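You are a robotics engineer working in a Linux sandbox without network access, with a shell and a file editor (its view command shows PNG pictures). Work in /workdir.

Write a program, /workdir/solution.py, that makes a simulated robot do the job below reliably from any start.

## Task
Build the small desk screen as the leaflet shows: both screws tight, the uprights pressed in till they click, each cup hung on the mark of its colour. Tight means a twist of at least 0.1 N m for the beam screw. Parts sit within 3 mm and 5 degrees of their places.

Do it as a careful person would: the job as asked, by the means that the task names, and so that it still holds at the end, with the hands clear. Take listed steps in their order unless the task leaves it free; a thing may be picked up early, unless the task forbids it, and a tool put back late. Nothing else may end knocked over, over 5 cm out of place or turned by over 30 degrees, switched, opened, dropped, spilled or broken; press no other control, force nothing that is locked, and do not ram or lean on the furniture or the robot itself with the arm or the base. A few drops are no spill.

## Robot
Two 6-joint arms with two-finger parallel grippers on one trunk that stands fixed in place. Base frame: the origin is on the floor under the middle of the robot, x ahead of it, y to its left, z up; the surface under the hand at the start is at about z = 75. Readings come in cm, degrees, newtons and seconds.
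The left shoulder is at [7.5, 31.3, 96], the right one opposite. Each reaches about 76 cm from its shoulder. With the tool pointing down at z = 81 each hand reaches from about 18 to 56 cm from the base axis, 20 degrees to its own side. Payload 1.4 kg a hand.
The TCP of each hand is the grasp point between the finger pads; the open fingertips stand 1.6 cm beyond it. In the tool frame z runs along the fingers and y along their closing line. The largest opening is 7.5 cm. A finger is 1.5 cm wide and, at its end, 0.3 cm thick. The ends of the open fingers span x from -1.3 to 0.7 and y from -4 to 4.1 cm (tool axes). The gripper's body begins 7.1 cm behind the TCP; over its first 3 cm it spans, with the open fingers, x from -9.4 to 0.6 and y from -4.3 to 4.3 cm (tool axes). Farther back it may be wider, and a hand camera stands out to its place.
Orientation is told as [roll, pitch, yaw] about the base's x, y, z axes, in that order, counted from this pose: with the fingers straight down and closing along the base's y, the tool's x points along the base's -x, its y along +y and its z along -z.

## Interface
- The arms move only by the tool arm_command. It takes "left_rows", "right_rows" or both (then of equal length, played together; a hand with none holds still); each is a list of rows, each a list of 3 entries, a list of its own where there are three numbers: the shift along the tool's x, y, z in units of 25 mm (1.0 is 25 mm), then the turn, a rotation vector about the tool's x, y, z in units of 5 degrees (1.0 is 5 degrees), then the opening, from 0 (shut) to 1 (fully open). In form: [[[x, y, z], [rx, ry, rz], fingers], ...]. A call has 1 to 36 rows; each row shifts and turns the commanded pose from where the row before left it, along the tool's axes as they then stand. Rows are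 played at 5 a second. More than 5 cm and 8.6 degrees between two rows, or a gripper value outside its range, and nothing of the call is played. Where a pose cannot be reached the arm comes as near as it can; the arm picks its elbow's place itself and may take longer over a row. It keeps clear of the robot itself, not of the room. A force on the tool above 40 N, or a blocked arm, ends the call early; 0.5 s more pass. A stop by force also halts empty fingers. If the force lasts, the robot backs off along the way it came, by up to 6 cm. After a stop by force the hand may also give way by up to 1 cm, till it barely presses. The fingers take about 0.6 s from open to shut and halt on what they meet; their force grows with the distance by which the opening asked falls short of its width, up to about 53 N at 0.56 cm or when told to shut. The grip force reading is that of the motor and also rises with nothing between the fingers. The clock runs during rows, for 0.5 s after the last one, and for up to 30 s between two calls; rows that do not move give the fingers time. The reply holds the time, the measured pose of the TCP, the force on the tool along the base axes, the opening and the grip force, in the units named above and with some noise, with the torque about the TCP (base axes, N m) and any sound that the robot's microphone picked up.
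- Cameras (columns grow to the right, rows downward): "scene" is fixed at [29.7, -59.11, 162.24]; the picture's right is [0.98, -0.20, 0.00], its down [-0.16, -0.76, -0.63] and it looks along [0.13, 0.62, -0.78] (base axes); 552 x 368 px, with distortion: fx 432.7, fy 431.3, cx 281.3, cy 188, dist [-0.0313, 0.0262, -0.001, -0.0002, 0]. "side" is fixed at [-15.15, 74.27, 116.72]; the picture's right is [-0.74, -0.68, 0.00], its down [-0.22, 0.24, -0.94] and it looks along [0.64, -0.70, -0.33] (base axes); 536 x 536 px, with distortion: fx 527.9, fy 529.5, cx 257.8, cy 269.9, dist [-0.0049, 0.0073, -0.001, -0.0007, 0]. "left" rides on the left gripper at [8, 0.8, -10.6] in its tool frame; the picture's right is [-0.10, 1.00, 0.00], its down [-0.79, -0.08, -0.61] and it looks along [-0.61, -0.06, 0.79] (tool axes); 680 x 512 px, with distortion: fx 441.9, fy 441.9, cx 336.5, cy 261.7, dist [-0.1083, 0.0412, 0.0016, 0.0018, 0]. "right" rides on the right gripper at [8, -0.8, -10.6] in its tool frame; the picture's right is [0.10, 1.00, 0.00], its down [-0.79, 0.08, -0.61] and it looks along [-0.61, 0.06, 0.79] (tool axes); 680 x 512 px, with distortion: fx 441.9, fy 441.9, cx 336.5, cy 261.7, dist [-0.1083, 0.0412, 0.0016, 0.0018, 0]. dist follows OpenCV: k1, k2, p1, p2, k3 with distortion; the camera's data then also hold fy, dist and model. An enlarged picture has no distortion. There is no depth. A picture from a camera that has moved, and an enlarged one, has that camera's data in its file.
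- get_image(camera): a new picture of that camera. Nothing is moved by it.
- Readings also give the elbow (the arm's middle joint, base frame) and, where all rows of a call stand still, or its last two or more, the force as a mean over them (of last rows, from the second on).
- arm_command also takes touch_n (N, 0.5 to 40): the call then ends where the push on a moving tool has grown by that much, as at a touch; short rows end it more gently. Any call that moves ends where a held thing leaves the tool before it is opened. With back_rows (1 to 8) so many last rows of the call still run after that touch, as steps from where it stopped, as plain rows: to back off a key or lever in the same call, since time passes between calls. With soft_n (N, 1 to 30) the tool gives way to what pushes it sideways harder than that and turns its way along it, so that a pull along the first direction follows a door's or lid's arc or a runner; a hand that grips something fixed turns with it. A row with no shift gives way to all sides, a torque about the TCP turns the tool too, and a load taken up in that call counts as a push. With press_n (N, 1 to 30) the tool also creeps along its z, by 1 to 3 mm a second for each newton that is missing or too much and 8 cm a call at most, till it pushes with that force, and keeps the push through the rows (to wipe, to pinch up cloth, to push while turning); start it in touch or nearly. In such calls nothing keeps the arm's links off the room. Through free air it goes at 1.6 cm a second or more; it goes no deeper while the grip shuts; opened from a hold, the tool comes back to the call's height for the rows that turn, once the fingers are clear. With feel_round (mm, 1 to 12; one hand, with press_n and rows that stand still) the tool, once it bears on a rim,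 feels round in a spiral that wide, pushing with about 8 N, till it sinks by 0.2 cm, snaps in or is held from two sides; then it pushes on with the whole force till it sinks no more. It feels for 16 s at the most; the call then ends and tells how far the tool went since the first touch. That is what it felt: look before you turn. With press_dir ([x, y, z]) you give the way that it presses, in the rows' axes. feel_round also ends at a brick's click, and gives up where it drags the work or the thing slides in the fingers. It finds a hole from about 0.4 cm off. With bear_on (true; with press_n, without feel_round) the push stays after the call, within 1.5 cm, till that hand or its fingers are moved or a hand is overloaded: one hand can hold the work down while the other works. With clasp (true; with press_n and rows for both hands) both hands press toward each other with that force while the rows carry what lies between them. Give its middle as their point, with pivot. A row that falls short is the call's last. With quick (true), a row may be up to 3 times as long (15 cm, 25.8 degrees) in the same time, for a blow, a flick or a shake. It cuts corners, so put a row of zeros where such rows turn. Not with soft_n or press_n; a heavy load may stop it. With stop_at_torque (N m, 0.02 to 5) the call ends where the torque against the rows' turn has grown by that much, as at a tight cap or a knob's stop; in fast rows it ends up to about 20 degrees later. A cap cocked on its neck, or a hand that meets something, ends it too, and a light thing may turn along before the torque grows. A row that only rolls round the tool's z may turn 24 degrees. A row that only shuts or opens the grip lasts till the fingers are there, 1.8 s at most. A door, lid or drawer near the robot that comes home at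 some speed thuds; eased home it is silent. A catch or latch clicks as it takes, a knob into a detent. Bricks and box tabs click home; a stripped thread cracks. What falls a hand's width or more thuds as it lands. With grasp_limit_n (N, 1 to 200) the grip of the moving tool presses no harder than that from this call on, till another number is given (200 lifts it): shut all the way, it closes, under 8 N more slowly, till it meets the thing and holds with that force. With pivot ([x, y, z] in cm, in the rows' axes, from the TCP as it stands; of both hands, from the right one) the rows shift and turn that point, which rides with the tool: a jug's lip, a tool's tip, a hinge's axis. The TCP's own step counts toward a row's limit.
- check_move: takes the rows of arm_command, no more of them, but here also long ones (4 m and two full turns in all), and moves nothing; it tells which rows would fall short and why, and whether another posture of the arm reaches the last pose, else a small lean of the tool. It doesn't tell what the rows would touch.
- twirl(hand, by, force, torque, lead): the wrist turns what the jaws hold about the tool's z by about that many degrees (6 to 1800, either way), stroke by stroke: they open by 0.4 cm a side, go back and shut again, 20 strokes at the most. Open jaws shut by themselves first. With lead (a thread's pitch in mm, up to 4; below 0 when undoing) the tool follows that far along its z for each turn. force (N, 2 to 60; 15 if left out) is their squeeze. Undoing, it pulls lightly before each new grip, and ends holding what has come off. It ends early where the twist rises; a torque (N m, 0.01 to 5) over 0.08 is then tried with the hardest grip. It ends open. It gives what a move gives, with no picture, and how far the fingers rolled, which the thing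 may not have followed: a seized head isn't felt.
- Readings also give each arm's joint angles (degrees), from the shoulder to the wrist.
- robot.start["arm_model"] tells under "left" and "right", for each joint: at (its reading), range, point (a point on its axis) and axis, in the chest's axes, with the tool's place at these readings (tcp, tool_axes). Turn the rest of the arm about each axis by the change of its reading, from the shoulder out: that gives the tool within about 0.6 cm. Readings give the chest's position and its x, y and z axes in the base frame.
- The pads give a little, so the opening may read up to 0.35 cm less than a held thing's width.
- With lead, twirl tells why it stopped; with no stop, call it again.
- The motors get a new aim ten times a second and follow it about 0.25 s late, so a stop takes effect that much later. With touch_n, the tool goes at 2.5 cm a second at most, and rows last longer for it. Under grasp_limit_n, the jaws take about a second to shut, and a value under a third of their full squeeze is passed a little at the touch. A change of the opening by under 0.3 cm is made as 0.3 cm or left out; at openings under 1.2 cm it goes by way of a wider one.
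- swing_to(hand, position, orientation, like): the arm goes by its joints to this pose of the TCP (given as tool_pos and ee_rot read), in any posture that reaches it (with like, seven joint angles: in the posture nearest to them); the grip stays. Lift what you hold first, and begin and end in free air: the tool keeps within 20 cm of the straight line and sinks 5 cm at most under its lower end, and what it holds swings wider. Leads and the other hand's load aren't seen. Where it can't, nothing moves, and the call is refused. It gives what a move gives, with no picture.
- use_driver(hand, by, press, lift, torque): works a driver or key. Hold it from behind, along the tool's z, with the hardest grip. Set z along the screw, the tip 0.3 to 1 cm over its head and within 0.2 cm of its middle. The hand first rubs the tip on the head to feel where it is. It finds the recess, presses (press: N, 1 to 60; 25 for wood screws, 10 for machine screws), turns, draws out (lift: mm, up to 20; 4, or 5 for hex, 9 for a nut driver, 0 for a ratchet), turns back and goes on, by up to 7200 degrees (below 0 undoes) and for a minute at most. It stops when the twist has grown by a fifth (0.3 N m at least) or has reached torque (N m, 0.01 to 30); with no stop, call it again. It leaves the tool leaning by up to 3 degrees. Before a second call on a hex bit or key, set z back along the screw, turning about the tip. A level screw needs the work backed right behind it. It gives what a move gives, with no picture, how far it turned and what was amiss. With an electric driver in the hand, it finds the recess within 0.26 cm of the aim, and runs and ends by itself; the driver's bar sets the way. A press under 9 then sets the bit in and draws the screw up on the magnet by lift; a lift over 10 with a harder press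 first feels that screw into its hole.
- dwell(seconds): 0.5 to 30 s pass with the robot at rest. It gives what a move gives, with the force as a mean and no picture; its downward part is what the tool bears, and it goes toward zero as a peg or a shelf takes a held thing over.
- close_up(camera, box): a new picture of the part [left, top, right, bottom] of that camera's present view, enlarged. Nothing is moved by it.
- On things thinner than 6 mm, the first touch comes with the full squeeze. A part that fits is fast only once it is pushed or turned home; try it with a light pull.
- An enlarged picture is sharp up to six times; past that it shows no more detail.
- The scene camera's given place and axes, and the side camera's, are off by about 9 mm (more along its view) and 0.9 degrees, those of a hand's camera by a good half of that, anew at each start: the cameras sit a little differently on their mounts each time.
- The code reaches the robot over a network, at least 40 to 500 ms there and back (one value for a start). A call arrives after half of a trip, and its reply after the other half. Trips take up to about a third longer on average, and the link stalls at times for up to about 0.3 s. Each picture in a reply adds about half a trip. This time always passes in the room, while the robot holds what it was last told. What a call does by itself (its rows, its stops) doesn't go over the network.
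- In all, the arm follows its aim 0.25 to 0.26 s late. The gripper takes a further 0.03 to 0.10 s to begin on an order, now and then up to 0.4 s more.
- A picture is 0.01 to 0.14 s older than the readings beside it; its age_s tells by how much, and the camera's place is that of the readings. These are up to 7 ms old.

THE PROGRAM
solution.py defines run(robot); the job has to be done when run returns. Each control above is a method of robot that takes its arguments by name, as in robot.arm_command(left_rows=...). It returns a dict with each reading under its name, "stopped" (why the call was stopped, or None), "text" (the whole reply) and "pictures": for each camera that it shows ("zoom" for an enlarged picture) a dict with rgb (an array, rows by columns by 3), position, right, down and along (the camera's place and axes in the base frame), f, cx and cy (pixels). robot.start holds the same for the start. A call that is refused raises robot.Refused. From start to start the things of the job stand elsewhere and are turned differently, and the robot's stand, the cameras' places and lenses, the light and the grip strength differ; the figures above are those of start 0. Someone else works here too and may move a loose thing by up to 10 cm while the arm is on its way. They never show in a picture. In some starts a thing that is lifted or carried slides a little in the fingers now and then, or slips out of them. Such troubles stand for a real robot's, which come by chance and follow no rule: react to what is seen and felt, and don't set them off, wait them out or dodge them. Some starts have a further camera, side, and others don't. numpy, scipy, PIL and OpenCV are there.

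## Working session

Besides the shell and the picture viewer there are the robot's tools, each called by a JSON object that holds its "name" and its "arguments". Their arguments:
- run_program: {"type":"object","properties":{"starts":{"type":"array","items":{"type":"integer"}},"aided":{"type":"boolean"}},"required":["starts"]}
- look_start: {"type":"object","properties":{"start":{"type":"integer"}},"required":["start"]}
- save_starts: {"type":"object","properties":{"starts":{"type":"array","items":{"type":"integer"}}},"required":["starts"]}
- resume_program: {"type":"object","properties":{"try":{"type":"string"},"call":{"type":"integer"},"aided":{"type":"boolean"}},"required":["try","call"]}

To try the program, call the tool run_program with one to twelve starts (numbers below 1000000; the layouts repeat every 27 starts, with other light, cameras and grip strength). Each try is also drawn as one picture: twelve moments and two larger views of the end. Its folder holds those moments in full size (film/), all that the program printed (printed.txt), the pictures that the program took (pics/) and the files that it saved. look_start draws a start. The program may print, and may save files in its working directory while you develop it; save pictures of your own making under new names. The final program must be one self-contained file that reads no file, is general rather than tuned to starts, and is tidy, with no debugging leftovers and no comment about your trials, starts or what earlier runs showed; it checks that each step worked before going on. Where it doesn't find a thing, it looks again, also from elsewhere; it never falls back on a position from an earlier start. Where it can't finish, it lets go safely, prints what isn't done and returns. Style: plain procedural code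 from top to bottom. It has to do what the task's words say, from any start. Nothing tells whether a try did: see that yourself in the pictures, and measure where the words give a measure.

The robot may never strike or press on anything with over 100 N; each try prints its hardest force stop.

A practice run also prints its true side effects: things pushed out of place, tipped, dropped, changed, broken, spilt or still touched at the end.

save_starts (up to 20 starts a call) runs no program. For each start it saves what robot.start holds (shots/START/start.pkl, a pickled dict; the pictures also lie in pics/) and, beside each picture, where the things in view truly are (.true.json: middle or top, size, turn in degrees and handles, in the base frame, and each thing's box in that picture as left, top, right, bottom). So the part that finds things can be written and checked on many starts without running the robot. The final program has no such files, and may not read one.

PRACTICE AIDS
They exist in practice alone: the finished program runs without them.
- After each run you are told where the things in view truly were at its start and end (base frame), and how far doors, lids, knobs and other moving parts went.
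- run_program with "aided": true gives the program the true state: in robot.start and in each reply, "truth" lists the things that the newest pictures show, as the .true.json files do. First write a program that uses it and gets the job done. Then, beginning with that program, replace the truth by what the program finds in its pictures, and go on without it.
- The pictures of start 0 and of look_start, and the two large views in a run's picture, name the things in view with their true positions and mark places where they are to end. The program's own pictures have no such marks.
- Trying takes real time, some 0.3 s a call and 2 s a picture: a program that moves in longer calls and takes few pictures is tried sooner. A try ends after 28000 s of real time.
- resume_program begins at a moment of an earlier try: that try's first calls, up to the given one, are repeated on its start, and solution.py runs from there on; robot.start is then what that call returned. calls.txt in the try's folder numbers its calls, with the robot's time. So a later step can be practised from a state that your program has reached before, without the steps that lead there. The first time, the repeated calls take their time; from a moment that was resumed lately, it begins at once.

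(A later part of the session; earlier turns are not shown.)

```bash
cd /workdir/dev && ls -la && wc -l *.py && cat mk.py
```

```text
total 644
drwxr-xr-x  6 agent agent   4096 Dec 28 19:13 .
drwxr-xr-x 10 agent agent   4096 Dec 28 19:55 ..
-rw-r--r--  1 agent agent   7378 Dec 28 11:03 belief.py
-rw-r--r--  1 agent agent   6709 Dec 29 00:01 build.py
-rw-r--r--  1 agent agent   1235 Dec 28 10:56 cal1.py
-rw-r--r--  1 agent agent   3994 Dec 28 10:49 cal2.py
-rw-r--r--  1 agent agent    359 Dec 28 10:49 cal3.py
-rw-r--r--  1 agent agent   1121 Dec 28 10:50 cal4.py
-rw-r--r--  1 agent agent    814 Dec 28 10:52 cal5.py
-rw-r--r--  1 agent agent   1016 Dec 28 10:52 cal6.py
-rw-r--r--  1 agent agent   1488 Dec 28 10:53 cal7.py
-rw-r--r--  1 agent agent   1093 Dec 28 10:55 cal8.py
-rw-r--r--  1 agent agent    723 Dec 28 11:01 cal9.py
-rw-r--r--  1 agent agent   3429 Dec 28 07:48 devlib.py
-rw-r--r--  1 agent agent   4744 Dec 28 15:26 devrun.py
-rw-r--r--  1 agent agent   6656 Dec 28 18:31 dry.py
-rw-r--r--  1 agent agent   2335 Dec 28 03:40 e1.py
-rw-r--r--  1 agent agent    299 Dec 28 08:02 ed.py
-rw-r--r--  1 agent agent  14385 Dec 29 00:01 find.py
-rw-r--r--  1 agent agent   7404 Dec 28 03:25 fing.pkl
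-rw-r--r--  1 agent agent   2820 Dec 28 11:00 geo.py
-rw-r--r--  1 agent agent  15409 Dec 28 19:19 grasp.py
-rw-r--r--  1 agent agent   9817 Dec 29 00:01 handle.py
-rw-r--r--  1 agent agent   5818 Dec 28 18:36 haul.py
-rw-r--r--  1 agent agent 176980 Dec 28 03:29 kin.pkl
-rw-r--r--  1 agent agent   6542 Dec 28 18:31 kin.py
-rw-r--r--  1 agent agent   1296 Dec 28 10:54 lay.py
-rw-r--r--  1 agent agent   3995 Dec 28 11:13 look.py
-rw-r--r--  1 agent agent   1071 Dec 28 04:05 map.py
-rw-r--r--  1 agent agent  10402 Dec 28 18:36 mate.py
-rwxr-xr-x  1 agent agent    299 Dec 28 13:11 mg
-rw-r--r--  1 agent agent    540 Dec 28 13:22 mk.py
-rw-r--r--  1 agent agent   1231 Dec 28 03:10 mont.py
-rw-r--r--  1 agent agent   7808 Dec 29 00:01 move.py
-rw-r--r--  1 agent agent   1507 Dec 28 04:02 off.py
-rw-r--r--  1 agent agent   1331 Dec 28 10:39 offl.py
drwxr-xr-x  2 agent agent   4096 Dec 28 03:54 old
drwxr-xr-x  2 agent agent   4096 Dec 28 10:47 old035
drwxr-xr-x  2 agent agent   4096 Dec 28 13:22 old036
drwxr-xr-x  2 agent agent   4096 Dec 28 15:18 old037
-rw-r--r--  1 agent agent   1020 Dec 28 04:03 ortho.py
-rw-r--r--  1 agent agent   8098 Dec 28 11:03 parts.py
-rw-r--r--  1 agent agent   7751 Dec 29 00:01 plan.py
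-rw-r--r--  1 agent agent   5907 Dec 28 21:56 screw.py
-rw-r--r--  1 agent agent  11541 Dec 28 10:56 see.py
-rw-r--r--  1 agent agent   4366 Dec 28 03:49 shapes.py
-rw-r--r--  1 agent agent    800 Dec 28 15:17 steps.py
-rw-r--r--  1 agent agent   6226 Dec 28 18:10 survey.py
-rw-r--r--  1 agent agent    623 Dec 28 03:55 t1.py
-rw-r--r--  1 agent agent    935 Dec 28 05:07 t10.py
-rw-r--r--  1 agent agent   1079 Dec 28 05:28 t11.py
-rw-r--r--  1 agent agent    896 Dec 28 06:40 t12.py
-rw-r--r--  1 agent agent   3132 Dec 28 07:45 t13.py
-rw-r--r--  1 agent agent   1604 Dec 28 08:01 t14.py
-rw-r--r--  1 agent agent   1493 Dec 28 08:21 t15.py
-rw-r--r--  1 agent agent    738 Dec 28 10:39 t16.py
-rw-r--r--  1 agent agent   1239 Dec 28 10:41 t17.py
-rw-r--r--  1 agent agent   1273 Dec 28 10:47 t18.py
-rw-r--r--  1 agent agent    933 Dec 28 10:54 t19.py
-rw-r--r--  1 agent agent    943 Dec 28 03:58 t2.py
-rw-r--r--  1 agent agent    648 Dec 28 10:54 t20.py
-rw-r--r--  1 agent agent    769 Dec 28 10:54 t21.py
-rw-r--r--  1 agent agent    892 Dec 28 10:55 t22.py
-rw-r--r--  1 agent agent    375 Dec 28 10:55 t23.py
-rw-r--r--  1 agent agent   1116 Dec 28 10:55 t24.py
-rw-r--r--  1 agent agent    882 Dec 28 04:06 t3.py
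-rw-r--r--  1 agent agent    764 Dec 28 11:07 t30.py
-rw-r--r--  1 agent agent    167 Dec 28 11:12 t31.py
-rw-r--r--  1 agent agent    676 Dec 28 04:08 t4.py
-rw-r--r--  1 agent agent    866 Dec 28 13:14 t40.py
-rw-r--r--  1 agent agent    277 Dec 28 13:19 t41.py
-rw-r--r--  1 agent agent    549 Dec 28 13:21 t42.py
-rw-r--r--  1 agent agent   1539 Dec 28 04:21 t5.py
-rw-r--r--  1 agent agent   1328 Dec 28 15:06 t50.py
-rw-r--r--  1 agent agent   1424 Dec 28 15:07 t51.py
-rw-r--r--  1 agent agent    888 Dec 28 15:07 t52.py
-rw-r--r--  1 agent agent    930 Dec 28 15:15 t53.py
-rw-r--r--  1 agent agent    708 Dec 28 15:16 t54.py
-rw-r--r--  1 agent agent    614 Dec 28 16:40 t55.py
-rw-r--r--  1 agent agent    677 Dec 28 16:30 t56.py
-rw-r--r--  1 agent agent   1285 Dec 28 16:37 t57.py
-rw-r--r--  1 agent agent   1459 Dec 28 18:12 t58.py
-rw-r--r--  1 agent agent    796 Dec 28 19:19 t59.py
-rw-r--r--  1 agent agent    636 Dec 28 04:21 t6.py
-rw-r--r--  1 agent agent    701 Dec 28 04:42 t7.py
-rw-r--r--  1 agent agent   1614 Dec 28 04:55 t8.py
-rw-r--r--  1 agent agent    602 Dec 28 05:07 t9.py
-rw-r--r--  1 agent agent    438 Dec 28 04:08 trace0.py
-rwxr-xr-x  1 agent agent    246 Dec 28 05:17 tv
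-rw-r--r--  1 agent agent     88 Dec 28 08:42 x1.py
-rw-r--r--  1 agent agent   1023 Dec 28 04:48 x2.py
-rw-r--r--  1 agent agent   1067 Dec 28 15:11 x3.py
-rw-r--r--  1 agent agent   1976 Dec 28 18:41 x4.py
   188 belief.py
   160 build.py
    23 cal1.py
    63 cal2.py
     6 cal3.py
    16 cal4.py
    12 cal5.py
    17 cal6.py
    22 cal7.py
    20 cal8.py
    16 cal9.py
    61 devlib.py
    74 devrun.py
   102 dry.py
    42 e1.py
     4 ed.py
   251 find.py
   106 geo.py
   251 grasp.py
   234 handle.py
   108 haul.py
   108 kin.py
    21 lay.py
    67 look.py
    21 map.py
   209 mate.py
    13 mk.py
    24 mont.py
   157 move.py
    28 off.py
    21 offl.py
    15 ortho.py
   128 parts.py
   151 plan.py
   127 screw.py
   195 see.py
    93 shapes.py
    12 steps.py
   127 survey.py
    13 t1.py
    17 t10.py
    22 t11.py
    18 t12.py
    49 t13.py
    25 t14.py
    24 t15.py
    13 t16.py
    20 t17.py
    20 t18.py
    18 t19.py
    20 t2.py
    12 t20.py
    13 t21.py
    13 t22.py
     7 t23.py
    18 t24.py
    14 t3.py
    18 t30.py
     5 t31.py
    12 t4.py
    15 t40.py
     7 t41.py
     7 t42.py
    27 t5.py
    25 t50.py
    23 t51.py
    16 t52.py
    17 t53.py
    15 t54.py
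    12 t55.py
    11 t56.py
    21 t57.py
    25 t58.py
    13 t59.py
    13 t6.py
    14 t7.py
    25 t8.py
     9 t9.py
    12 trace0.py
     3 x1.py
    17 x2.py
    16 x3.py
    28 x4.py
  4035 total
import sys,re
MODS='geo shapes see kin parts belief find move plan look survey grasp handle haul mate screw build'.split()
args=sys.argv[1:]
final='--final' in args
args=[a for a in args if a!='--final']
out=''
for f in ([] if final else ['trace0'])+MODS+args:
    s=open('/workdir/dev/'+f+'.py').read()
    s=re.sub(r'(?m)^from \w+ import \*\n','',s)
    if final: s=re.sub(r'(?m)^.*#dbg\n','',s)
    out+=('\n\n' if out else '')+s
if final: out=out.replace('def job(robot):','def run(robot):')
open('/workdir/solution.py','w').write(out)
```

```bash
cd /workdir/dev && cat build.py
```

```text
from screw import *
# ---------------------------------------------------------------- building the screen


def clicked(reply):
    return any(sound in line for line in reply["text"].split("\n") if line.startswith("heard") for sound in ("snap", "click"))


def push(robot, hand, force, point):
    """Push down with a point of the tool for a moment, and ease off again."""
    read = ARM[hand]["read"]
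    rest, lead = rest_aim(hand, read), force_lead(hand, read, -force * Z, point)
    reply = play(robot, hand, [rest + part * lead for part in (0.3, 0.6, 0.85, 1, 1, 1, 1, 0.6, 0.3, 0)])
    trace("PUSH", force, reply[hand + "_ft_force"], ARM[hand]["read"] - read, clicked(reply))  #dbg
    return reply


def press_home(robot, hand, name):
    """Push the upright in the hand down its own axis, harder and harder, till it clicks."""
    return any(clicked(push(robot, hand, force, PLACE[name][:3, 3])) for force in range(14, 43, 4))


def centre_cup(robot, hand, name, eyes):
    """Shift a cup that is hooked over the rail to the middle of its mark, and let it down there."""
    tip = shift(0, CUPS[name][1] - HOOK / 2, CUPS[name][2])
    for _ in range(4):
        settle(robot, hand, shift(z=0.25) @ seat_of(name) @ tip, PLACE[name] @ tip, [0.05, 0.15, 0.12, 2, 0.8, 2])
        dip(robot, hand, name, 0.05)
        watch(robot, name, eyes)
        if abs(gap(seat_of(name) @ tip, where(name) @ tip)[0]) < 0.1:
            break


def centre_screw(robot, hand, name, eyes):
    """Shift a screw that stands in the beam's hole to the axis of its stud; the beam comes along."""
    for _ in range(3):
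        goal = where("foot") @ SEATS[name] @ shift(z=SCREW_START + 0.1)
        trace("CENTRE", gap(goal, where(name)), gap(where("foot") @ SEATS["beam"], where("beam")))  #dbg
        if np.linalg.norm(gap(goal, where(name))[:2]) < 0.08:
            break
        settle(robot, hand, goal, PLACE[name], [0.04, 0.04, 0.12, 2, 2, 90])
        loosen_flat("beam", 0.06, 0.3)
        watch(robot, name, eyes)


def suppose_seated(name, doubt):
    seat = inverse(where("foot")) @ seat_of(name) @ shift(z=SCREW_START * (name in SCREWS))
    relabel(name, spin(Z, -gap(seat, PLACE[name])[5] * (name in SPACERS + SCREWS)))
    suppose(name, "foot", seat, doubt)


def is_seated(robot, name):
    """Look whether a part that was left in its seat sits right there; of them all, only a cup can have fallen out."""
    tips = apply(where(name), tips_of(name))
    points = [tip + offset for tip in tips for offset in 2.5 * np.array([X, -X, Y, -Y, Z])]
    span = np.linalg.norm(tips[0] - tips[-1])
    for hand in ("left", "right", "left"):
        go_home(robot, OTHER[hand])
        goal = viewpoint(hand, points, (18 + span / 2, 32 + span), 35, skip=[name], margin=2.5)
        if goal is not None and travel(robot, hand, goal) and watch(robot, name, [hand])["part"]:
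            trace("CHECK", name, seat_miss(name), tip_misses(name))  #dbg
            room = np.array([1.5, 0.8, 0.6]) if name in SLATS else 0.35
            return (np.maximum(tip_misses(name), -tip_misses(name) * [1, 1, 0]) < room).all() and abs(seat_miss(name)[3:5]).max() < 5
    if name in CUPS:
        find_again(robot, name)
    return name not in CUPS


def put(robot, name):
    """Take a part and leave it in its seat; tells whether it is in."""
    if CARRIER[name] not in HANDS and not fetch(robot, name):
        return False
    hand = CARRIER[name]
    eyes = present(robot, hand, name)
    if not eyes or not all(pass_gate(robot, hand, name, eyes, *gate) for gate in gates_of(name)):
        return False
    checkpoint("entered_" + name)  #dbg
    height = {"screw": SCREW_START + 0.1, "upright": 0.1, "cup": 0.5}.get(kind_of(name), 0)
    lower(robot, hand, name, eyes, height)
    if not still_held(robot, hand, name) or not is_down_to(name, height + 0.6):
        return False
    if name in CUPS:
        centre_cup(robot, hand, name, eyes)
    if name in SCREWS:
        centre_screw(robot, hand, name, eyes)
    if name in UPRIGHTS and not press_home(robot, hand, name):
        return False
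    go_home(robot, OTHER[hand])
    let_go(robot, hand, name, "foot")
    loosen(name, [0.15, 0.15, 0.4, 2, 2, 2])
    after_contact(hand)
    suppose_seated(name, [0.03, 0.03, 0.1, 0.5, 0.5, 1] if name in SCREWS else [0.3, 0.15, 0.3, 1.5, 1, 1])
    if name in SCREWS:
        checkpoint("in_" + name)  #dbg
        return tighten(robot, hand, name)
    if not is_seated(robot, name) and name not in UPRIGHTS:
        return False
    if name not in CUPS:
        suppose_seated(name, [0.03, 0.03, 0.03, 0.15, 0.15, 0.7] if name in UPRIGHTS else [0.1, 0.07, 0.03, 0.3, 0.15, 0.3])
    return True


def lift_out(robot, hand):
    """Raise a part that hasn't gone into its seat till it is clear of it."""
    name = held_by(hand)
    if "foot" in PLACE and np.linalg.norm(seat_miss(name)[:2]) < 5:
        glide(robot, hand, shift(z=max(entry_of(name) + 2 - tip_misses(name)[:, 2].min(), 0)) @ where(hand), 0.4)


def do_step(robot, name):
    """Fit one part, trying again where that fails, and with a fresh grasp every other time; tells whether it is in."""
    for attempt in range(6):
        if name not in PLACE or "foot" not in PLACE:
            break
        done = tighten(robot, "left", name) if name in SCREWS and CARRIER[name] == "foot" else put(robot, name)
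        trace("PUT", name, done, [r for r in against_truth() if r[0] == name])  #dbg
        if done:
            return True
        if CARRIER.get(name) in HANDS:
            lift_out(robot, CARRIER[name])
            if attempt % 2 and name not in SCREWS + UPRIGHTS:
                put_aside(robot, CARRIER[name])
    return False


def build(robot, undone):
    """Do the steps in their order, and strike each from the list once it is done."""
    if not survey(robot):
        return
    checkpoint("survey")  #dbg
    clear_the_way(robot)
    if not haul_foot(robot):
        return
    call_the_roll(robot, ["block", *IN_THE_WAY])
    checkpoint("haul")  #dbg
    assemble(robot, undone)


def assemble(robot, undone):
    while undone:
        trace("=====", undone[0])  #dbg
        if not do_step(robot, undone[0]):
            break
        checkpoint("done_" + undone[0])  #dbg
        undone.pop(0)


def job(robot):
    undone = list(SEATS)
    begin_belief(robot.start)
    begin_driving(robot)
    try:
        build(robot, undone)
    except Exception as trouble:
        trace(__import__("traceback").format_exc())  #dbg
        print("Stopped by", repr(trouble))
    for hand in HANDS:
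        put_aside(robot, hand)
        go_home(robot, hand)
    print("Not done: " + ", ".join(undone) if undone else "The desk screen is built.")
```

```bash
cd /workdir/dev && (OMP_NUM_THREADS=1 timeout 550 python3 dry.py 6 13 > /tmp/dry_a.txt 2>&1 &) ; OMP_NUM_THREADS=1 timeout 550 python3 dry.py 3 17 > /tmp/dry_b.txt 2>&1; sleep 20; tail -n 12 /tmp/dry_a.txt /tmp/dry_b.txt | cut -c1-220
```

```text
==> /tmp/dry_a.txt <==
6 ok [] t1978 pics417 cpu99 site [38.9  1.4] -141 | so rail[ 38 -36]e6.3 haul:relocate beam haul:relocate note so beam[42 54]e5.7 haul:relocate teal slat haul:relocate brown slat haul:relocate beige slat haul:relocate bl
13 ok [] t2011 pics417 cpu114 site [40.   3.4] -133 | so rail[ 39 -40]e6.3 haul:relocate beam haul:relocate note so beam[44 55]e2.7 haul:relocate teal slat haul:relocate brown slat haul:relocate beige slat haul:relocate 

==> /tmp/dry_b.txt <==
3 ok [] t2010 pics417 cpu105 site [37.3  1. ] -134 | so rail[ 40 -40]e6.3 haul:relocate beam haul:relocate note so beam[44 52]e6.3 haul:relocate spacer 2 haul:relocate teal slat haul:relocate brown slat haul:relocate bei
17 ok [] t1995 pics422 cpu109 site [40.   0.7] -138 | so rail[ 40 -44]e6.0 haul:relocate beam haul:relocate note so beam[ 39 -35]e7.3 haul:relocate rail so pen[ 39 -23]e6.0 haul:relocate beam haul:relocate clip so clip[ 
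```

```bash
cd /workdir/dev && cat handle.py find.py
```

```text
from grasp import *
# ---------------------------------------------------------------- taking and setting down

GENTLE = {"slat": 30, "cup": 25}
PINCH_ROOM = np.array([0.2, 0.12, 0.12, 2, 2, 2])


def neighbours(name):
    """The things on the table nearest to this one, which steady the camera's pose in a picture of it."""
    others = [other for other in riders_of(None) if other != name]
    return sorted(others, key=lambda other: np.linalg.norm((where(name) - where(other))[:3, 3]))[:3]


def go_home(robot, hand):
    home = HOME + [35 * SIDE[hand], 0, 0, 0, 0, 0]
    return joint_distance(ARM[hand]["read"], home) < 3 or travel(robot, hand, home)


def tool_for(name, place):
    """The pose of the tool at which the part that it holds is at this place in the room."""
    return place @ inverse(PLACE[name])


def small_spot(name):
    return [(where(name)[:3, 3], 2.5)] if name in SCREWS else []


def is_there(robot, hand, name):
    """Look whether a thing is still where it was, and learn its place more exactly."""
    view = take_view(robot, hand)
    views = [view] + take_close_views(robot, hand, view, small_spot(name))
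    for other in neighbours(name):
        follow(hand, views, other, 0.65, other == CARRIER[name])
    loosen(name, [0.05, 0.05, 0.02, 2 if name in SLATS else 0.2, 0.1, 0.3])
    share = follow(hand, views, name, 0.63 if name in CUPS else 0.55, True)
    show(hand, views)  #dbg
    trace("  is there", name, share)  #dbg
    return share > 0


def draw_back(robot, hand):
    glide(robot, hand, way_out(hand, where(hand), ARM[hand]["width"], surroundings(hand)), 0.6)


def inspect(robot, name):
    """Look at a thing from up to two good viewpoints; tells whether it is there."""
    points = apply(where(name), 1.15 * outer_points(name))
    for across in (None, RANDOM.normal(size=3)):
        hand = nearer_hand(points.mean(0))
        goal = viewpoint(hand, points[RANDOM.integers(len(points), size=24)], (20, 55), 50, across=across, skip=[name])
        if goal is not None and travel(robot, hand, goal) and is_there(robot, hand, name):
            return True
    return False


def relocate(robot, name):
    """Make sure where a thing is that was not seen in its place; tells whether it is known again."""
    if CARRIER[name] in HANDS:
        return still_held(robot, CARRIER[name], name)
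    for thing in (CARRIER[name], name):
        if thing and not inspect(robot, thing):
            return find_again(robot, thing)
    return True


def call_the_roll(robot, names):
    """Make sure that these things are still in their places, and search for those that aren't."""
    WELL_SEEN.clear()
    for name in names:
        if name in PLACE and name not in WELL_SEEN:
            relocate(robot, name)
    trace("ROLL", names)  #dbg


def things_near(name, place, distance):
    """The other things on the table that would be nearer than this to a part at this place."""
    points = apply(place, outer_points(name))
    return [other for other in riders_of(None)
            if other != name and thing_distance(points, where(other), SHAPES[other]["solids"]).min() < distance]


def reach_for(robot, name, grasp):
    """Bring the open fingers round a thing; tells whether that went as planned."""
    hand, tool, opening = grasp["hand"], grasp["tool"], opening_for(grasp["width"])
    if CARRIER[name] != OTHER[hand]:
        go_home(robot, OTHER[hand])
    before = where(name)
    above = gap(before @ tool, way_out(hand, before @ tool, opening, surroundings(hand)))
    ARM[hand]["grip"] = opening
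    if not travel_to(robot, hand, before @ tool @ nudge(above)):
        return False
    for part in (1, 0.3):
        if part < 1 or np.linalg.norm(gap(where(hand), where(name) @ tool @ nudge(above))[:3]) > 1.5:
            glide(robot, hand, where(name) @ tool @ nudge(above * part))
        if not is_there(robot, hand, name):
            glide(robot, hand, where(name) @ tool @ nudge(above))
            relocate(robot, name)
            return False
    glide(robot, hand, shift(z=0.15) @ where(name) @ tool, 0.5)
    settle(robot, hand, where(name) @ tool, np.eye(4), PINCH_ROOM * (0.4 if name in SCREWS else 1))
    return True


def let_go(robot, hand, name, carrier):
    """Open the fingers and draw the hand away."""
    relax(robot, hand)
    if CARRIER[name] == hand:
        attach(name, carrier)
    set_grip(robot, hand, opening_for(ARM[hand]["held"]), grasp_limit_n=200)
    draw_back(robot, hand)


def grip(robot, name, grasp):
    """Shut the fingers on a thing; tells whether they stopped at its width."""
    hand = grasp["hand"]
    set_grip(robot, hand, 0, grasp_limit_n=GENTLE.get(kind_of(name), 200))
    play(robot, hand, [ARM[hand]["aim"]] * 3)
    ARM[hand].update(held=grasp["width"], dropped=False)
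    trace("  gripped", name, ARM[hand]["width"], grasp["width"], gap(where(name) @ grasp["tool"], where(hand)))  #dbg
    return abs(ARM[hand]["width"] - grasp["width"] + 0.15) < 0.5


def still_held(robot, hand, name):
    """Check that a part is in the hand yet, and search for it if it has slipped out."""
    if not ARM[hand]["dropped"] and ARM[hand]["width"] > ARM[hand]["held"] - 0.7:
        return True
    trace("DROPPED", name, ARM[hand]["width"], where(name)[:3, 3], truth_list())  #dbg
    checkpoint("dropped_" + name)  #dbg
    take_aim(robot, hand)
    find_again(robot, name)
    return False


def take(robot, name, grasp, lift=4):
    """Pick a part up, or take it from the other hand; tells whether it is in the hand."""
    hand, giver = grasp["hand"], CARRIER[name]
    ARM[hand]["missed"].append(where(name) @ grasp["tool"])
    if not reach_for(robot, name, grasp):
        return False
    if not grip(robot, name, grasp):
        let_go(robot, hand, name, None)
        relocate(robot, name)
        return False
    ARM[hand]["missed"].pop()
    attach(name, hand)
    loosen(name, [0.12, 0.12, 0.08, 3 if name in SLATS else 1.5, 1.5, 1.5])
    if name in SLATS:
        suppose(name, hand, inverse(grasp["tool"]), [9, 0.1, 9, 0.7, 90, 0.5])
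    if giver in HANDS:
        let_go(robot, giver, name, hand)
        go_home(robot, giver)
    else:
        glide(robot, hand, shift(z=1.5) @ where(hand), 0.4)
        glide(robot, hand, shift(z=lift - 1.5) @ where(hand), 0.6)
    if not still_held(robot, hand, name):
        return False
    look(robot, hand, [name], small_spot(name))
    trace("  in hand", name, gap(inverse(grasp["tool"]), PLACE[name]), ARM[hand]["width"])  #dbg
    return True


def carry(robot, hand, name, place):
    """Carry the part in the hand through free air to this place; tells whether it got there."""
    for _ in range(3):
        arrived = travel_to(robot, hand, tool_for(name, place))
        if not still_held(robot, hand, name):
            return False
        loosen_grip(name, 0.12, 1)
        if arrived:
            return True
    return False


def set_down(robot, hand, name, place):
    """Carry a part to a place on the table and leave it there."""
    if not carry(robot, hand, name, shift(z=3) @ place):
        return False
    look(robot, hand, [name])
    glide(robot, hand, tool_for(name, shift(z=-0.3) @ place), 0.4)
    let_go(robot, hand, name, None)
    loosen(name, [0.3, 0.3, 0.3, 2, 2, 2])
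    suppose(name, None, place, np.where(np.tile(abs(place[2, :3]) > 0.9, 2), [0.01] * 3 + [90] * 3, [9] * 3 + [0.02] * 3))
    return is_there(robot, hand, name) or relocate(robot, name)


def put_aside(robot, hand):
    """Put down whatever the hand still holds, at the nearest free place that it reaches, and the right way up if it rests so."""
    name = held_by(hand)
    if not name:
        return
    standing = [shift(z=TABLE - SHAPES[name]["edges"][:, 2].min())]
    for ways in (lying_ways(name), standing)[::1 if name in SCREWS + UPRIGHTS else -1]:
        poses, cost = (column[:1500] for column in free_places(name, ways, surroundings(None, [name, "table"])))
        ease = tool_ease(hand, poses @ inverse(PLACE[name]), ARM[hand]["held"], surroundings(hand), ROUGH)
        for choice in np.argsort(cost - 2 * np.minimum(ease, 6))[:3]:
            if ease[choice] > 0:
                set_down(robot, hand, name, poses[choice])
            if not held_by(hand):
                return


def pass_over(robot, name, place, needs):
    """Lift a fallen part with one hand and take it from there with the other; gives that hand's grasp if it worked."""
    plans = [plan for plan in (choose_meeting(hand, name, place, needs) for hand in HANDS) if plan]
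    if not plans:
        return None
    giving, taking = max(plans, key=lambda plan: plan[0]["appeal"])
    if take(robot, name, giving) and carry(robot, giving["hand"], name, giving["goal"]):
        look(robot, giving["hand"], [name])
        for _ in range(2):
            if CARRIER.get(name) == giving["hand"] and take(robot, name, taking):
                return taking
    put_aside(robot, giving["hand"])
    return None


def pick_up(robot, name, place, needs, lift=4):
    """Take a part in a way that suits the place that it is to go to; gives the grasp if it worked."""
    grasp = best_grasp(name, place @ likenesses(name), needs)
    if grasp["appeal"] < HOPELESS:
        return pass_over(robot, name, place, needs) if has_fallen(name) else None
    return grasp if take(robot, name, grasp, lift) else None


def move_part(robot, name, place):
    """Bring a part to another place on the table, unless something has been moved there; tells whether it is there."""
    call_the_roll(robot, things_near(name, place, 10))
    if things_near(name, place, 0.8):
        return False
    grasp = pick_up(robot, name, place, ROUGH)
    moved = bool(grasp) and set_down(robot, grasp["hand"], name, grasp["goal"])
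    for hand in HANDS:
        put_aside(robot, hand)
    return moved
from belief import *
# ---------------------------------------------------------------- finding and following things in pictures
# A colour is told against the table's: log red over green, log blue over green, log brightness,
# then how far its hue and its brightness may stray.

COLOURS = {"grey": (-0.16, 0.20, 0.12, 0.07, 0.35), "white": (-0.15, 0.23, 0.58, 0.07, 0.3), "dark": (-0.17, 0.27, -0.55, 0.08, 0.6),
           "teal": (-0.69, 0.24, 0, 0.2, 0.7), "brown": (0.13, 0.08, -0.13, 0.06, 0.5), "beige": (-0.09, 0.11, 0.44, 0.06, 0.3),
           "wood": (0.11, -0.11, 0.14, 0.07, 0.4), "blue": (-0.72, 0.77, 0.1, 0.3, 1), "yellow": (0.08, -1.1, 0.2, 0.5, 1),
           "red": (0.9, 0.14, 0.2, 0.35, 1), "slate": (-0.17, 0.25, -0.35, 0.09, 0.9)}
TABLE_TOP = np.array([[17, -55], [82, 68]])
FURNITURE = {"table": box((19, -90, 60), (100, 90, TABLE)), "shelf": box((-40, -70, 60), (16, 70, 90.5)),
             "trunk": box((-40, -15, 60), (9, 15, 150)), "leaflet": box((67, -40, TABLE), (95, 11, 108)),
             "screwdriver": box((60, -44, TABLE), (70, -12, 78.3))}
GLIMPSES, WELL_SEEN = {}, set()
FIT_FLOOR = np.diag(np.repeat([0.008, 0.03], 3) ** 2)
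END_ON_DOUBT = np.diag(np.square([0.5, 0.02, 0.4, 1, 1.5, 0.1]))


def solids_in_view(hand, skip=()):
    """Everything that may hide something, in the axes of this hand's camera."""
    solids = [solid for other in HANDS for solid in body_solids(arm_frames(other), ARM[other]["width"], other != hand)]
    for name in PLACE:
        if name not in skip:
            T = where(name)
            solids += [(T,) + solid for solid in SHAPES[name]["solids"]]
    to_camera = inverse(camera_pose(hand))
    return [(to_camera @ solid[0],) + solid[1:] for solid in solids]


def rays_through(view, pixels):
    lens = np.array([[view["f"][0], 0, view["centre"][0]], [0, view["f"][1], view["centre"][1]], [0, 0, 1]])
    flat = cv2.undistortPoints(np.asarray(pixels, float)[:, None, :], lens, view["dist"])[:, 0]
    return np.c_[flat, np.ones(len(flat))]


def points_at_height(camera, rays, height):
    rays = rays @ camera[:3, :3].T
    return camera[:3, 3] + rays * ((height - camera[2, 3]) / np.minimum(rays[:, 2], -0.05))[:, None]


def on_table(points):
    return ((points[..., :2] > TABLE_TOP[0]) & (points[..., :2] < TABLE_TOP[1])).all(-1)


def bare_pixels(hand, view):
    """A mask, at a quarter of the size, of where no known thing stands before the table, and one of the table itself."""
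    rows, columns = np.mgrid[2:view["size"][1]:4, 2:view["size"][0]:4]
    camera = camera_pose(hand)
    points = points_at_height(camera, rays_through(view, np.c_[columns.ravel(), rows.ravel()]), TABLE)
    furniture = [(inverse(camera),) + FURNITURE[key] for key in ("shelf", "leaflet")]
    bare = ~hidden(apply(inverse(camera), points), solids_in_view(hand) + furniture)
    return bare.reshape(rows.shape), (bare & on_table(points)).reshape(rows.shape)


def colour_shades(hand, view):
    """The picture's colours against the table's, at a quarter of the size."""
    level = np.log(cv2.blur(view["smooth"], (3, 3))[2::4, 2::4] + 3)
    shades = np.dstack([level[..., 0] - level[..., 1], level[..., 2] - level[..., 1], level.max(2)])
    table = bare_pixels(hand, view)[1]
    return shades - np.median(shades[table] if table.sum() > 200 else shades.reshape(-1, 3), axis=0)


def colour_match(shades, colour):
    red, blue, bright, hue_room, bright_room = COLOURS[colour]
    miss = (((shades - (red, blue, bright)) / (hue_room, hue_room, bright_room)) ** 2).sum(-1)
    return 1 / (1 + (miss / 2) ** 2)


def quarter_lookup(image, at):
    u, v = np.moveaxis(np.clip(at / 4, 0, np.array(image.shape[1::-1]) - 1).astype(int), -1, 0)
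    return image[v, u]


def pose_scores(view, bare, matches, outline, rows, poses, width):
    """How well edges and colours bear out each of many poses, given in the camera's axes."""
    R, p = poses[:, :3, :3].transpose(0, 2, 1), poses[:, None, :3, 3]
    sight = unit(-p @ poses[:, :3, :3] - rows[:, :3])
    round_side = ~rows[:, 6:9].any(1)
    facing = round_side | (np.maximum((sight * rows[:, 6:9]).sum(-1), (sight * rows[:, 9:12]).sum(-1)) > 0.04)
    out = np.where(round_side[:, None], unit(np.cross(rows[:, 3:6], sight)), unit(rows[:, 6:9] + rows[:, 9:12]))
    points, tangent = (rows[:, :3] + rows[:, 12:13] * out) @ R + p, rows[:, 3:6] @ R
    at = project(view, points)
    along = tangent[..., :2] * points[..., 2:] - points[..., :2] * tangent[..., 2:]
    near = 1 / (1 + (edge_misses(view, at, along[..., ::-1] * [-1, 1]) / width) ** 2)
    shown = ((at > 0) & (at < view["size"])).all(-1) & quarter_lookup(bare, at)
    weight = facing * abs(rows[:, 13])
    edge_score = (np.where(shown, near, 0.35) * weight).sum(1) / weight.sum(1)
    colour_score = 0
    for colour, spots, share in outline["patches"]:
        at = project(view, spots @ R + p)
        shown = ((at > 0) & (at < view["size"])).all(-1) & quarter_lookup(bare, at)
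        colour_score += share * np.where(shown, quarter_lookup(matches[colour], at), 0.3).mean(1)
    return edge_score * colour_score / sum(share for _, _, share in outline["patches"])


def likely_places(hand, view, shades, bare, name, rest):
    """The best few places for a thing that lies as the pose rest says, but anywhere and turned any way."""
    outline, camera = SHAPES[name], camera_pose(hand)
    matches = {colour: colour_match(shades, colour) * bare for colour, _, _ in outline["patches"]}
    colour, spots, _ = outline["patches"][0]
    pixels = np.argwhere(matches[colour] > 0.5)[:, ::-1] * 4 + 2
    if len(pixels) < 6:
        return []
    spots = apply(rest, spots[RANDOM.integers(len(spots), size=3000)])
    hits = points_at_height(camera, rays_through(view, pixels[RANDOM.integers(len(pixels), size=3000)]), spots[:, 2])
    yaws = RANDOM.uniform(-180, 180, 3000)
    guesses = np.c_[(hits - (flat_poses(np.c_[0 * hits[:, :2], yaws])[:, :3, :3] @ spots[..., None])[..., 0])[:, :2], yaws]
    guesses = guesses[on_table(guesses)]
    if len(guesses) < 30:
        return []
    rows = outline["edges"][RANDOM.permutation(len(outline["edges"]))[:110]]
    length = np.ptp(apply(rest, rows[:, :3])[:, :2], axis=0).max()
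    scores = pose_scores(view, bare, matches, outline, rows[:50], inverse(camera) @ flat_poses(guesses) @ rest, 10)
    guesses = guesses[np.argsort(-scores)[:24]]
    for stride, width in ((2, 8), (1.5, 6), (1, 5), (0.6, 4), (0.4, 3), (0.2, 3)):
        steps = RANDOM.normal(size=(24, 30, 3)) * RANDOM.uniform(0.1, 1, (24, 30, 3)) * stride * [max(1, length / 12), 1, 120 / length]
        steps[:, 0] = 0
        steps[..., :2] = steps[..., :2] @ flat_poses(guesses)[:, :2, :2].transpose(0, 2, 1)
        tries = guesses[:, None, :] + steps
        scores = pose_scores(view, bare, matches, outline, rows, inverse(camera) @ flat_poses(tries.reshape(-1, 3)) @ rest, width)
        scores = scores.reshape(24, 30)
        guesses, scores = tries[np.arange(24), scores.argmax(1)], scores.max(1)
    best = []
    for k in np.argsort(-scores):
        distinct = all(np.hypot(*(guesses[k] - other)[:2]) > 1.5 or abs(wrap(guesses[k][2] - other[2], outline["period"] or 1)) > 20 for other in best)
        if scores[k] > max(0.2, 0.7 * scores.max()) and distinct:
            best.append(guesses[k])
    trace("   likely", name, scores.max(), best[:3])  #dbg
    return [flat_poses(guess) @ rest for guess in best[:3]]


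def camera_rates(hand, name):
    rates = error_rates(hand)
    rates[:, SLOT[hand, "mount"]] = carry_over(camera_pose(hand))
    return carry_over(inverse(where(name))) @ (error_rates(name) - rates)


def softened(fit, doubt):
    """A fit whose information allows for errors of this covariance, which its pictures don't show."""
    factor = np.linalg.inv(np.eye(6) + fit["matrix"] @ doubt)
    return {**fit, "matrix": factor @ fit["matrix"], "vector": factor @ fit["vector"]}


def fit_outline(views, outline, expected, rates, solids, widening=0, floor=FIT_FLOOR):
    """Fit an outline to the pictures near where the filter expects it, without changing the filter."""
    cover = rates @ COVER @ rates.T + floor + widening
    T = search_pose(views, outline, expected, cover, solids, RANDOM)
    T, matrix, vector, share, count = refine_pose(views, outline, T, expected, cover, solids)
    move = gap(expected, T)
    return softened({"rates": rates, "matrix": matrix, "vector": vector + matrix @ move, "pose": T,
                     "share": share, "count": count, "surprise": move @ np.linalg.solve(cover, move)}, floor)


def is_end_on(hand, name):
    """A hand's camera sees the slat in that hand end on, and can't tell its height or its tilt."""
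    return name in SLATS and CARRIER[name] == hand


def fit_thing(hand, views, name, widening=0):
    """Fit a thing, as one piece with the parts that ride on it."""
    riders, expected = riders_of(name), inverse(camera_pose(hand)) @ where(name)
    floor = FIT_FLOOR * (6 if riders else 1) + END_ON_DOUBT * is_end_on(hand, name)
    return fit_outline(views, group_shape(name, riders), expected, camera_rates(hand, name), solids_in_view(hand, [name, *riders]), widening, floor)


def colour_fit(hand, view, shades, name, T):
    """For a thing at T (in the camera's axes): how well its worst patch has its colour, and whether all are in plain sight."""
    solids, matches, plain = solids_in_view(hand, [name]), [], True
    for colour, spots, _ in SHAPES[name]["patches"]:
        points = apply(T, spots)
        shown = in_picture(view, points, 8) & ~hidden(points, solids)
        plain &= shown.mean() > 0.7 and unit(points.mean(0)) @ camera_pose(hand)[2, :3] < -0.5
        if shown.mean() > 0.3:
            matches.append(colour_match(quarter_lookup(shades, project(view, points[shown])), colour).mean())
    return min(matches, default=1.0), plain


def follow(hand, views, name, least=0.5, may_slip=False):
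    """Correct the filter by what the pictures show of a thing; tells the share of its outline that was there.

    Where it may have slipped, in the fingers or on the table, a clearly better fit farther off is taken.
    """
    fit = fit_thing(hand, views, name)
    may_slip = may_slip and CARRIER[name] in (None, *HANDS) and not is_end_on(hand, name)
    if may_slip and fit["count"] >= 12 and (fit["share"] < 0.75 or fit["surprise"] > 25):
        slip = grip_slip(name, 0.6, 5) if CARRIER[name] else flat_slip(name, 0.8, 4)
        wide = max((fit_thing(hand, views, name, size * slip) for size in (0.1, 1)), key=lambda trial: trial["share"])
        if wide["count"] >= 20 and wide["share"] > max(0.67, 0.12 + fit["share"] * (fit["surprise"] < 40)):
            trace("  SLIPPED", hand, name, fit["share"], fit["surprise"], wide["share"], gap(inverse(camera_pose(hand)) @ where(name), wide["pose"]))  #dbg
            COVER[SLOT[name], SLOT[name]] += slip
            loosen_arms(0.12)
            fit = wide
    good = fit["count"] >= 12 and fit["share"] >= least and fit["surprise"] < 40
    trace("   follow", hand, name, fit["count"], fit["share"], fit["surprise"], gap(inverse(camera_pose(hand)) @ where(name), fit["pose"]), "" if good else "REJECT") if fit["count"] else 0  #dbg
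    if good:
        learn(fit["rates"], fit["matrix"], fit["vector"])
        if fit["count"] > 40 and fit["share"] > 0.65:
            WELL_SEEN.add(name)
    return fit["share"] if good else 0.0


def follow_fingers(hand, view):
    """The fingers in a hand's own picture tell how its camera sits on the mount."""
    expected, rates = inverse(ARM[hand]["mount"]), np.zeros((6, len(COVER)))
    rates[:, SLOT[hand, "mount"]] = -carry_over(ARM[hand]["mount"])
    fit = fit_outline([view], finger_outline(hand, ARM[hand]["width"]), expected, rates, [])
    trace("   fingers", hand, fit["count"], fit["share"], fit["surprise"], gap(camera_mount(hand), inverse(fit["pose"])))  #dbg
    if fit["share"] > 0.5:
        fit = softened(fit, 25 * FIT_FLOOR)
        learn(rates, fit["matrix"], fit["vector"])


def believe_lying(name, place, may_lean):
    """Believe in a thing at about this place; one that has fallen may lean on another."""
    believe(name, None, place, np.zeros(6))
    loosen_flat(name, 2.5, 5)
    if may_lean:
        size = np.ptp(SHAPES[name]["edges"][:, :3], axis=0)
        loosen(name, [0.3, 0.3, 0.5, min(12, 80 / size[1:].max()), min(12, 80 / size[::2].max()), 1])


def discover(hand, view, shades, name, rests):
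    """Search a picture for a thing whose place is not known, and believe in it if outline and colours fit.

    A thing that fits but is not all in plain sight is only noted among the glimpses.
    """
    bare, best = bare_pixels(hand, view)[0], (0.55, None, None, False)
    places = [place for rest in rests for place in likely_places(hand, view, shades, bare, name, rest)]
    if name in CUPS and places:
        places += [places[0] @ shift(y=-HOOK / 2) @ spin(Z, angle) @ shift(y=HOOK / 2) for angle in (90, 180, 270)]
    for twin in [where(other) for other in PLACE if kind_of(other) == kind_of(name)]:
        places = [place for place in places if np.linalg.norm((place - twin)[:3, 3]) > 2.5]
    for place in places:
        believe_lying(name, place, len(rests) > 1)
        rates, sight = camera_rates(hand, name), unit((inverse(place) @ camera_pose(hand))[:3, 3])
        across = np.zeros((6, 6))
        across[:3, :3] = (np.eye(3) - np.outer(sight, sight)) / 0.7 ** 2
        cover = rates @ COVER @ rates.T + FIT_FLOOR
        fit = fit_thing(hand, [view], name, np.linalg.inv(np.linalg.inv(cover) + across) - cover)
        colour, plain = colour_fit(hand, view, shades, name, fit["pose"])
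        merit = fit["share"] * min(1, 0.5 + colour) * (fit["surprise"] < 25) * (fit["count"] >= 10)
        trace("   discover", name, place[:2, 3], yaw_of(place), tilt_of(place), fit["count"], "share", fit["share"], "colour", colour, plain, fit["surprise"], "merit", merit)  #dbg
        sure = plain and fit["count"] > 20 and merit > 0.7 + 3 / fit["count"]
        best = max(best, (merit - 0.06 * (tilt_of(place) > 45), place, fit, sure), key=lambda entry: entry[0])
        forget(name)
    merit, place, fit, sure = best
    if sure:
        believe_lying(name, place, len(rests) > 1)
        learn(fit["rates"], fit["matrix"], fit["vector"])
    elif fit:
        GLIMPSES.setdefault(name, []).append((merit * fit["count"] ** 0.3, place))
```

```bash
cd /workdir/dev && cat devrun.py x1.py trace0.py && sed -i 's/4200/6000/' devrun.py && grep -n 6000 devrun.py && python3 mk.py devrun x1 && python3 -m py_compile ../solution.py && rm -rf /workdir/dev_bak044 && mkdir /workdir/dev_bak044 && cp *.py /workdir/dev_bak044/; df -h /workdir | tail -1
```

```text
from build import *
import pickle,time as _time,os,copy,traceback
DEV={'n':0,'t':0,'truth':{},'views':[],'pic':None,'draw':True,'log':[]}
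KIND={'screen foot':('foot',2.4),'round spacer':('spacer',1.5),'short beam':('beam',1.2),'felt slat':('slat',2.2),'top rail':('rail',0.7),'grooved upright':('upright',6.75),'beam screw':('screw',-0.8),'fittings block':('block',1.1),'pen cup':('pen',4.4),'clip cup':('clip',2.7),'note cup':('note',3.4)}
class Proxy:
    def __init__(s,r): s.r=r; s.start=r.start; s.Refused=r.Refused
    def __getattr__(s,n):
        def f(**k):
            DEV['n']+=1
            if DEV['t']>DEV.get('cap',4200): raise TimeoutError('cap')
            r=getattr(s.r,n)(**k); DEV['t']=r.get('time',DEV['t'])
            if r.get('truth'): DEV['truth']=r['truth']
            if r.get('pictures'): DEV['pic']=(DEV['n'],{kk:v for kk,v in list(r['pictures'].values())[0].items() if kk!='rgb'})
            extra=[l for l in r['text'].split('\n') if not l.startswith(('stops so far','time','left_','right_','chest','left joints','right joints','truth'))]
            if extra and n not in('get_image','close_up'): trace('REPLY',DEV['n'],n,' | '.join(extra)[:600])
            DEV['reply']=r
            DEV['log'].append((DEV['n'],n,{a:b for a,b in k.items() if 'rows' not in a},{a:b for a,b in r.items() if a not in('pictures','text','truth')},{h:ARM[h].get('aim') for h in ARM}))
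            return r
        return f
def keep_view(hand): DEV['views'].append((hand,{h:(ARM[h]['read'].copy(),ARM[h]['width']) for h in HANDS},DEV['pic']))
def overlay(hand,view):
    im=view['smooth']; im=(255*(np.clip(im/np.percentile(im,99.5),0,1))**0.7).astype(np.uint8)[...,::-1].copy()
    Ci=inverse(camera_pose(hand))
    for name in PLACE:
        T=Ci@where(name); e=visible_edges(view,SHAPES[name],T,[],spacing=7)
        if len(e['local'])==0: continue
        e=visible_edges(view,SHAPES[name],T,solids_in_view(hand,[name]),spacing=7)
        if len(e['local'])==0: continue
        at,n,_,_=edge_pixels(view,e,T); off,there,_=find_edges(view,at,n,2)
        for p,ok in zip(at,there&(abs(off)<1.3)): cv2.circle(im,(int(p[0]*8),int(p[1]*8)),7,(0,255,0) if ok else (0,0,255),-1,cv2.LINE_AA,3)
    return im
def show(hand,views):
    trace('  SHOW',DEV['n']-len(views)+1,hand,len(views),'t',DEV['t'])
    if DEV['draw']:
        for i,v in enumerate(views): cv2.imwrite(f"ov_{DEV['n']-len(views)+1+i:04d}_{hand}.jpg",overlay(hand,v))
def against_truth(things=None):
    things=things or DEV['truth']; things=things.get('things',things) if isinstance(things,dict) else things
    out=[]
    for name in PLACE:
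        T=where(name); best=None
        for t in things:
            if t['name'] in KIND and KIND[t['name']][0] in name.split():
                d=apply(T,(0,0,KIND[t['name']][1]))-t['centre']
                if best is None or np.linalg.norm(d)<np.linalg.norm(best[0]): best=(d,wrap(yaw_of(T)-t['yaw'],SHAPES[name]['period'] or 1e-3),t['tilt'])
        if best: out.append((name,)+best)
    return out
STATE=['ARM','PLACE','CARRIER','FIXTURES','NOTES']
def checkpoint(tag):
    trace('CHECKPOINT',tag,'call',DEV['n'],'t',DEV['t'],'cpu',_time.process_time())
    pickle.dump(({k:globals()[k] for k in STATE if k in globals()},COVER,DEV['n']),open(f'cp_{tag}.pkl','wb'))
def restore(path):
    st,cov,DEV['n']=pickle.load(open(path,'rb')); COVER[:]=cov
    for k,v in st.items():
        if k in STATE: globals()[k].clear(); globals()[k].update(v)
    for h in ARM: ARM[h].setdefault('lost',False); ARM[h].setdefault('dropped',False); ARM[h].setdefault('held',0); ARM[h].setdefault('refused',[]); ARM[h].setdefault('missed',[])
def harness(robot,body):
    TRACE.append(open('trace.txt','w')); robot=Proxy(robot); cv2.setNumThreads(1)
    try: body(robot)
    except Exception: trace(traceback.format_exc()); print(traceback.format_exc()[-700:])
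    finally:
        pickle.dump((DEV['views'],DEV['log']),open('log.pkl','wb')); trace('END calls',DEV['n'],'t',DEV['t'],'cpu',_time.process_time())
def truth_list():
    t=DEV['truth']; return t.get('things',t) if isinstance(t,dict) else t
def final_truth(robot):
    things={}
    for cam in ('scene','left','right'):
        robot.get_image(camera=cam)
        for t in truth_list(): things[(t['name'],tuple(t['centre']))]=t
    foot=[t for t in things.values() if t['name']=='screen foot']
    if foot:
        F=flat_pose(*foot[0]['centre'][:2],foot[0]['yaw'])
        trace('FINAL',[(t['name'].split()[0],apply(inverse(F),t['centre']),t['tilt']) for t in things.values() if t['name'] in KIND and t['centre'][2]>77.25 and t is not foot[0]])
def screws_truth():
    return [(x['centre'][2],x['yaw']) for x in truth_list() if x['name']=='beam screw' and x['centre'][2]>79]
def body(robot):
    job(robot); final_truth(robot)
def run(robot): harness(robot,body)
import numpy as _np
TRACE=[]
def _fmt(x):
    if isinstance(x,(float,_np.floating)): return f'{x:.2f}'
    if isinstance(x,_np.ndarray): return '['+' '.join(f'{v:.2f}' for v in x.ravel())+']'
    if isinstance(x,(list,tuple)): return '('+' '.join(_fmt(v) for v in x)+')'
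    return str(x)
def trace(*a):
    s=' '.join(_fmt(x) for x in a)
    if TRACE: TRACE[0].write(s+'\n'); TRACE[0].flush()
def show(*a): pass
def checkpoint(*a): pass
10:            if DEV['t']>DEV.get('cap',6000): raise TimeoutError('cap')
/dev/vda        252G   22G   61G  26% /
```

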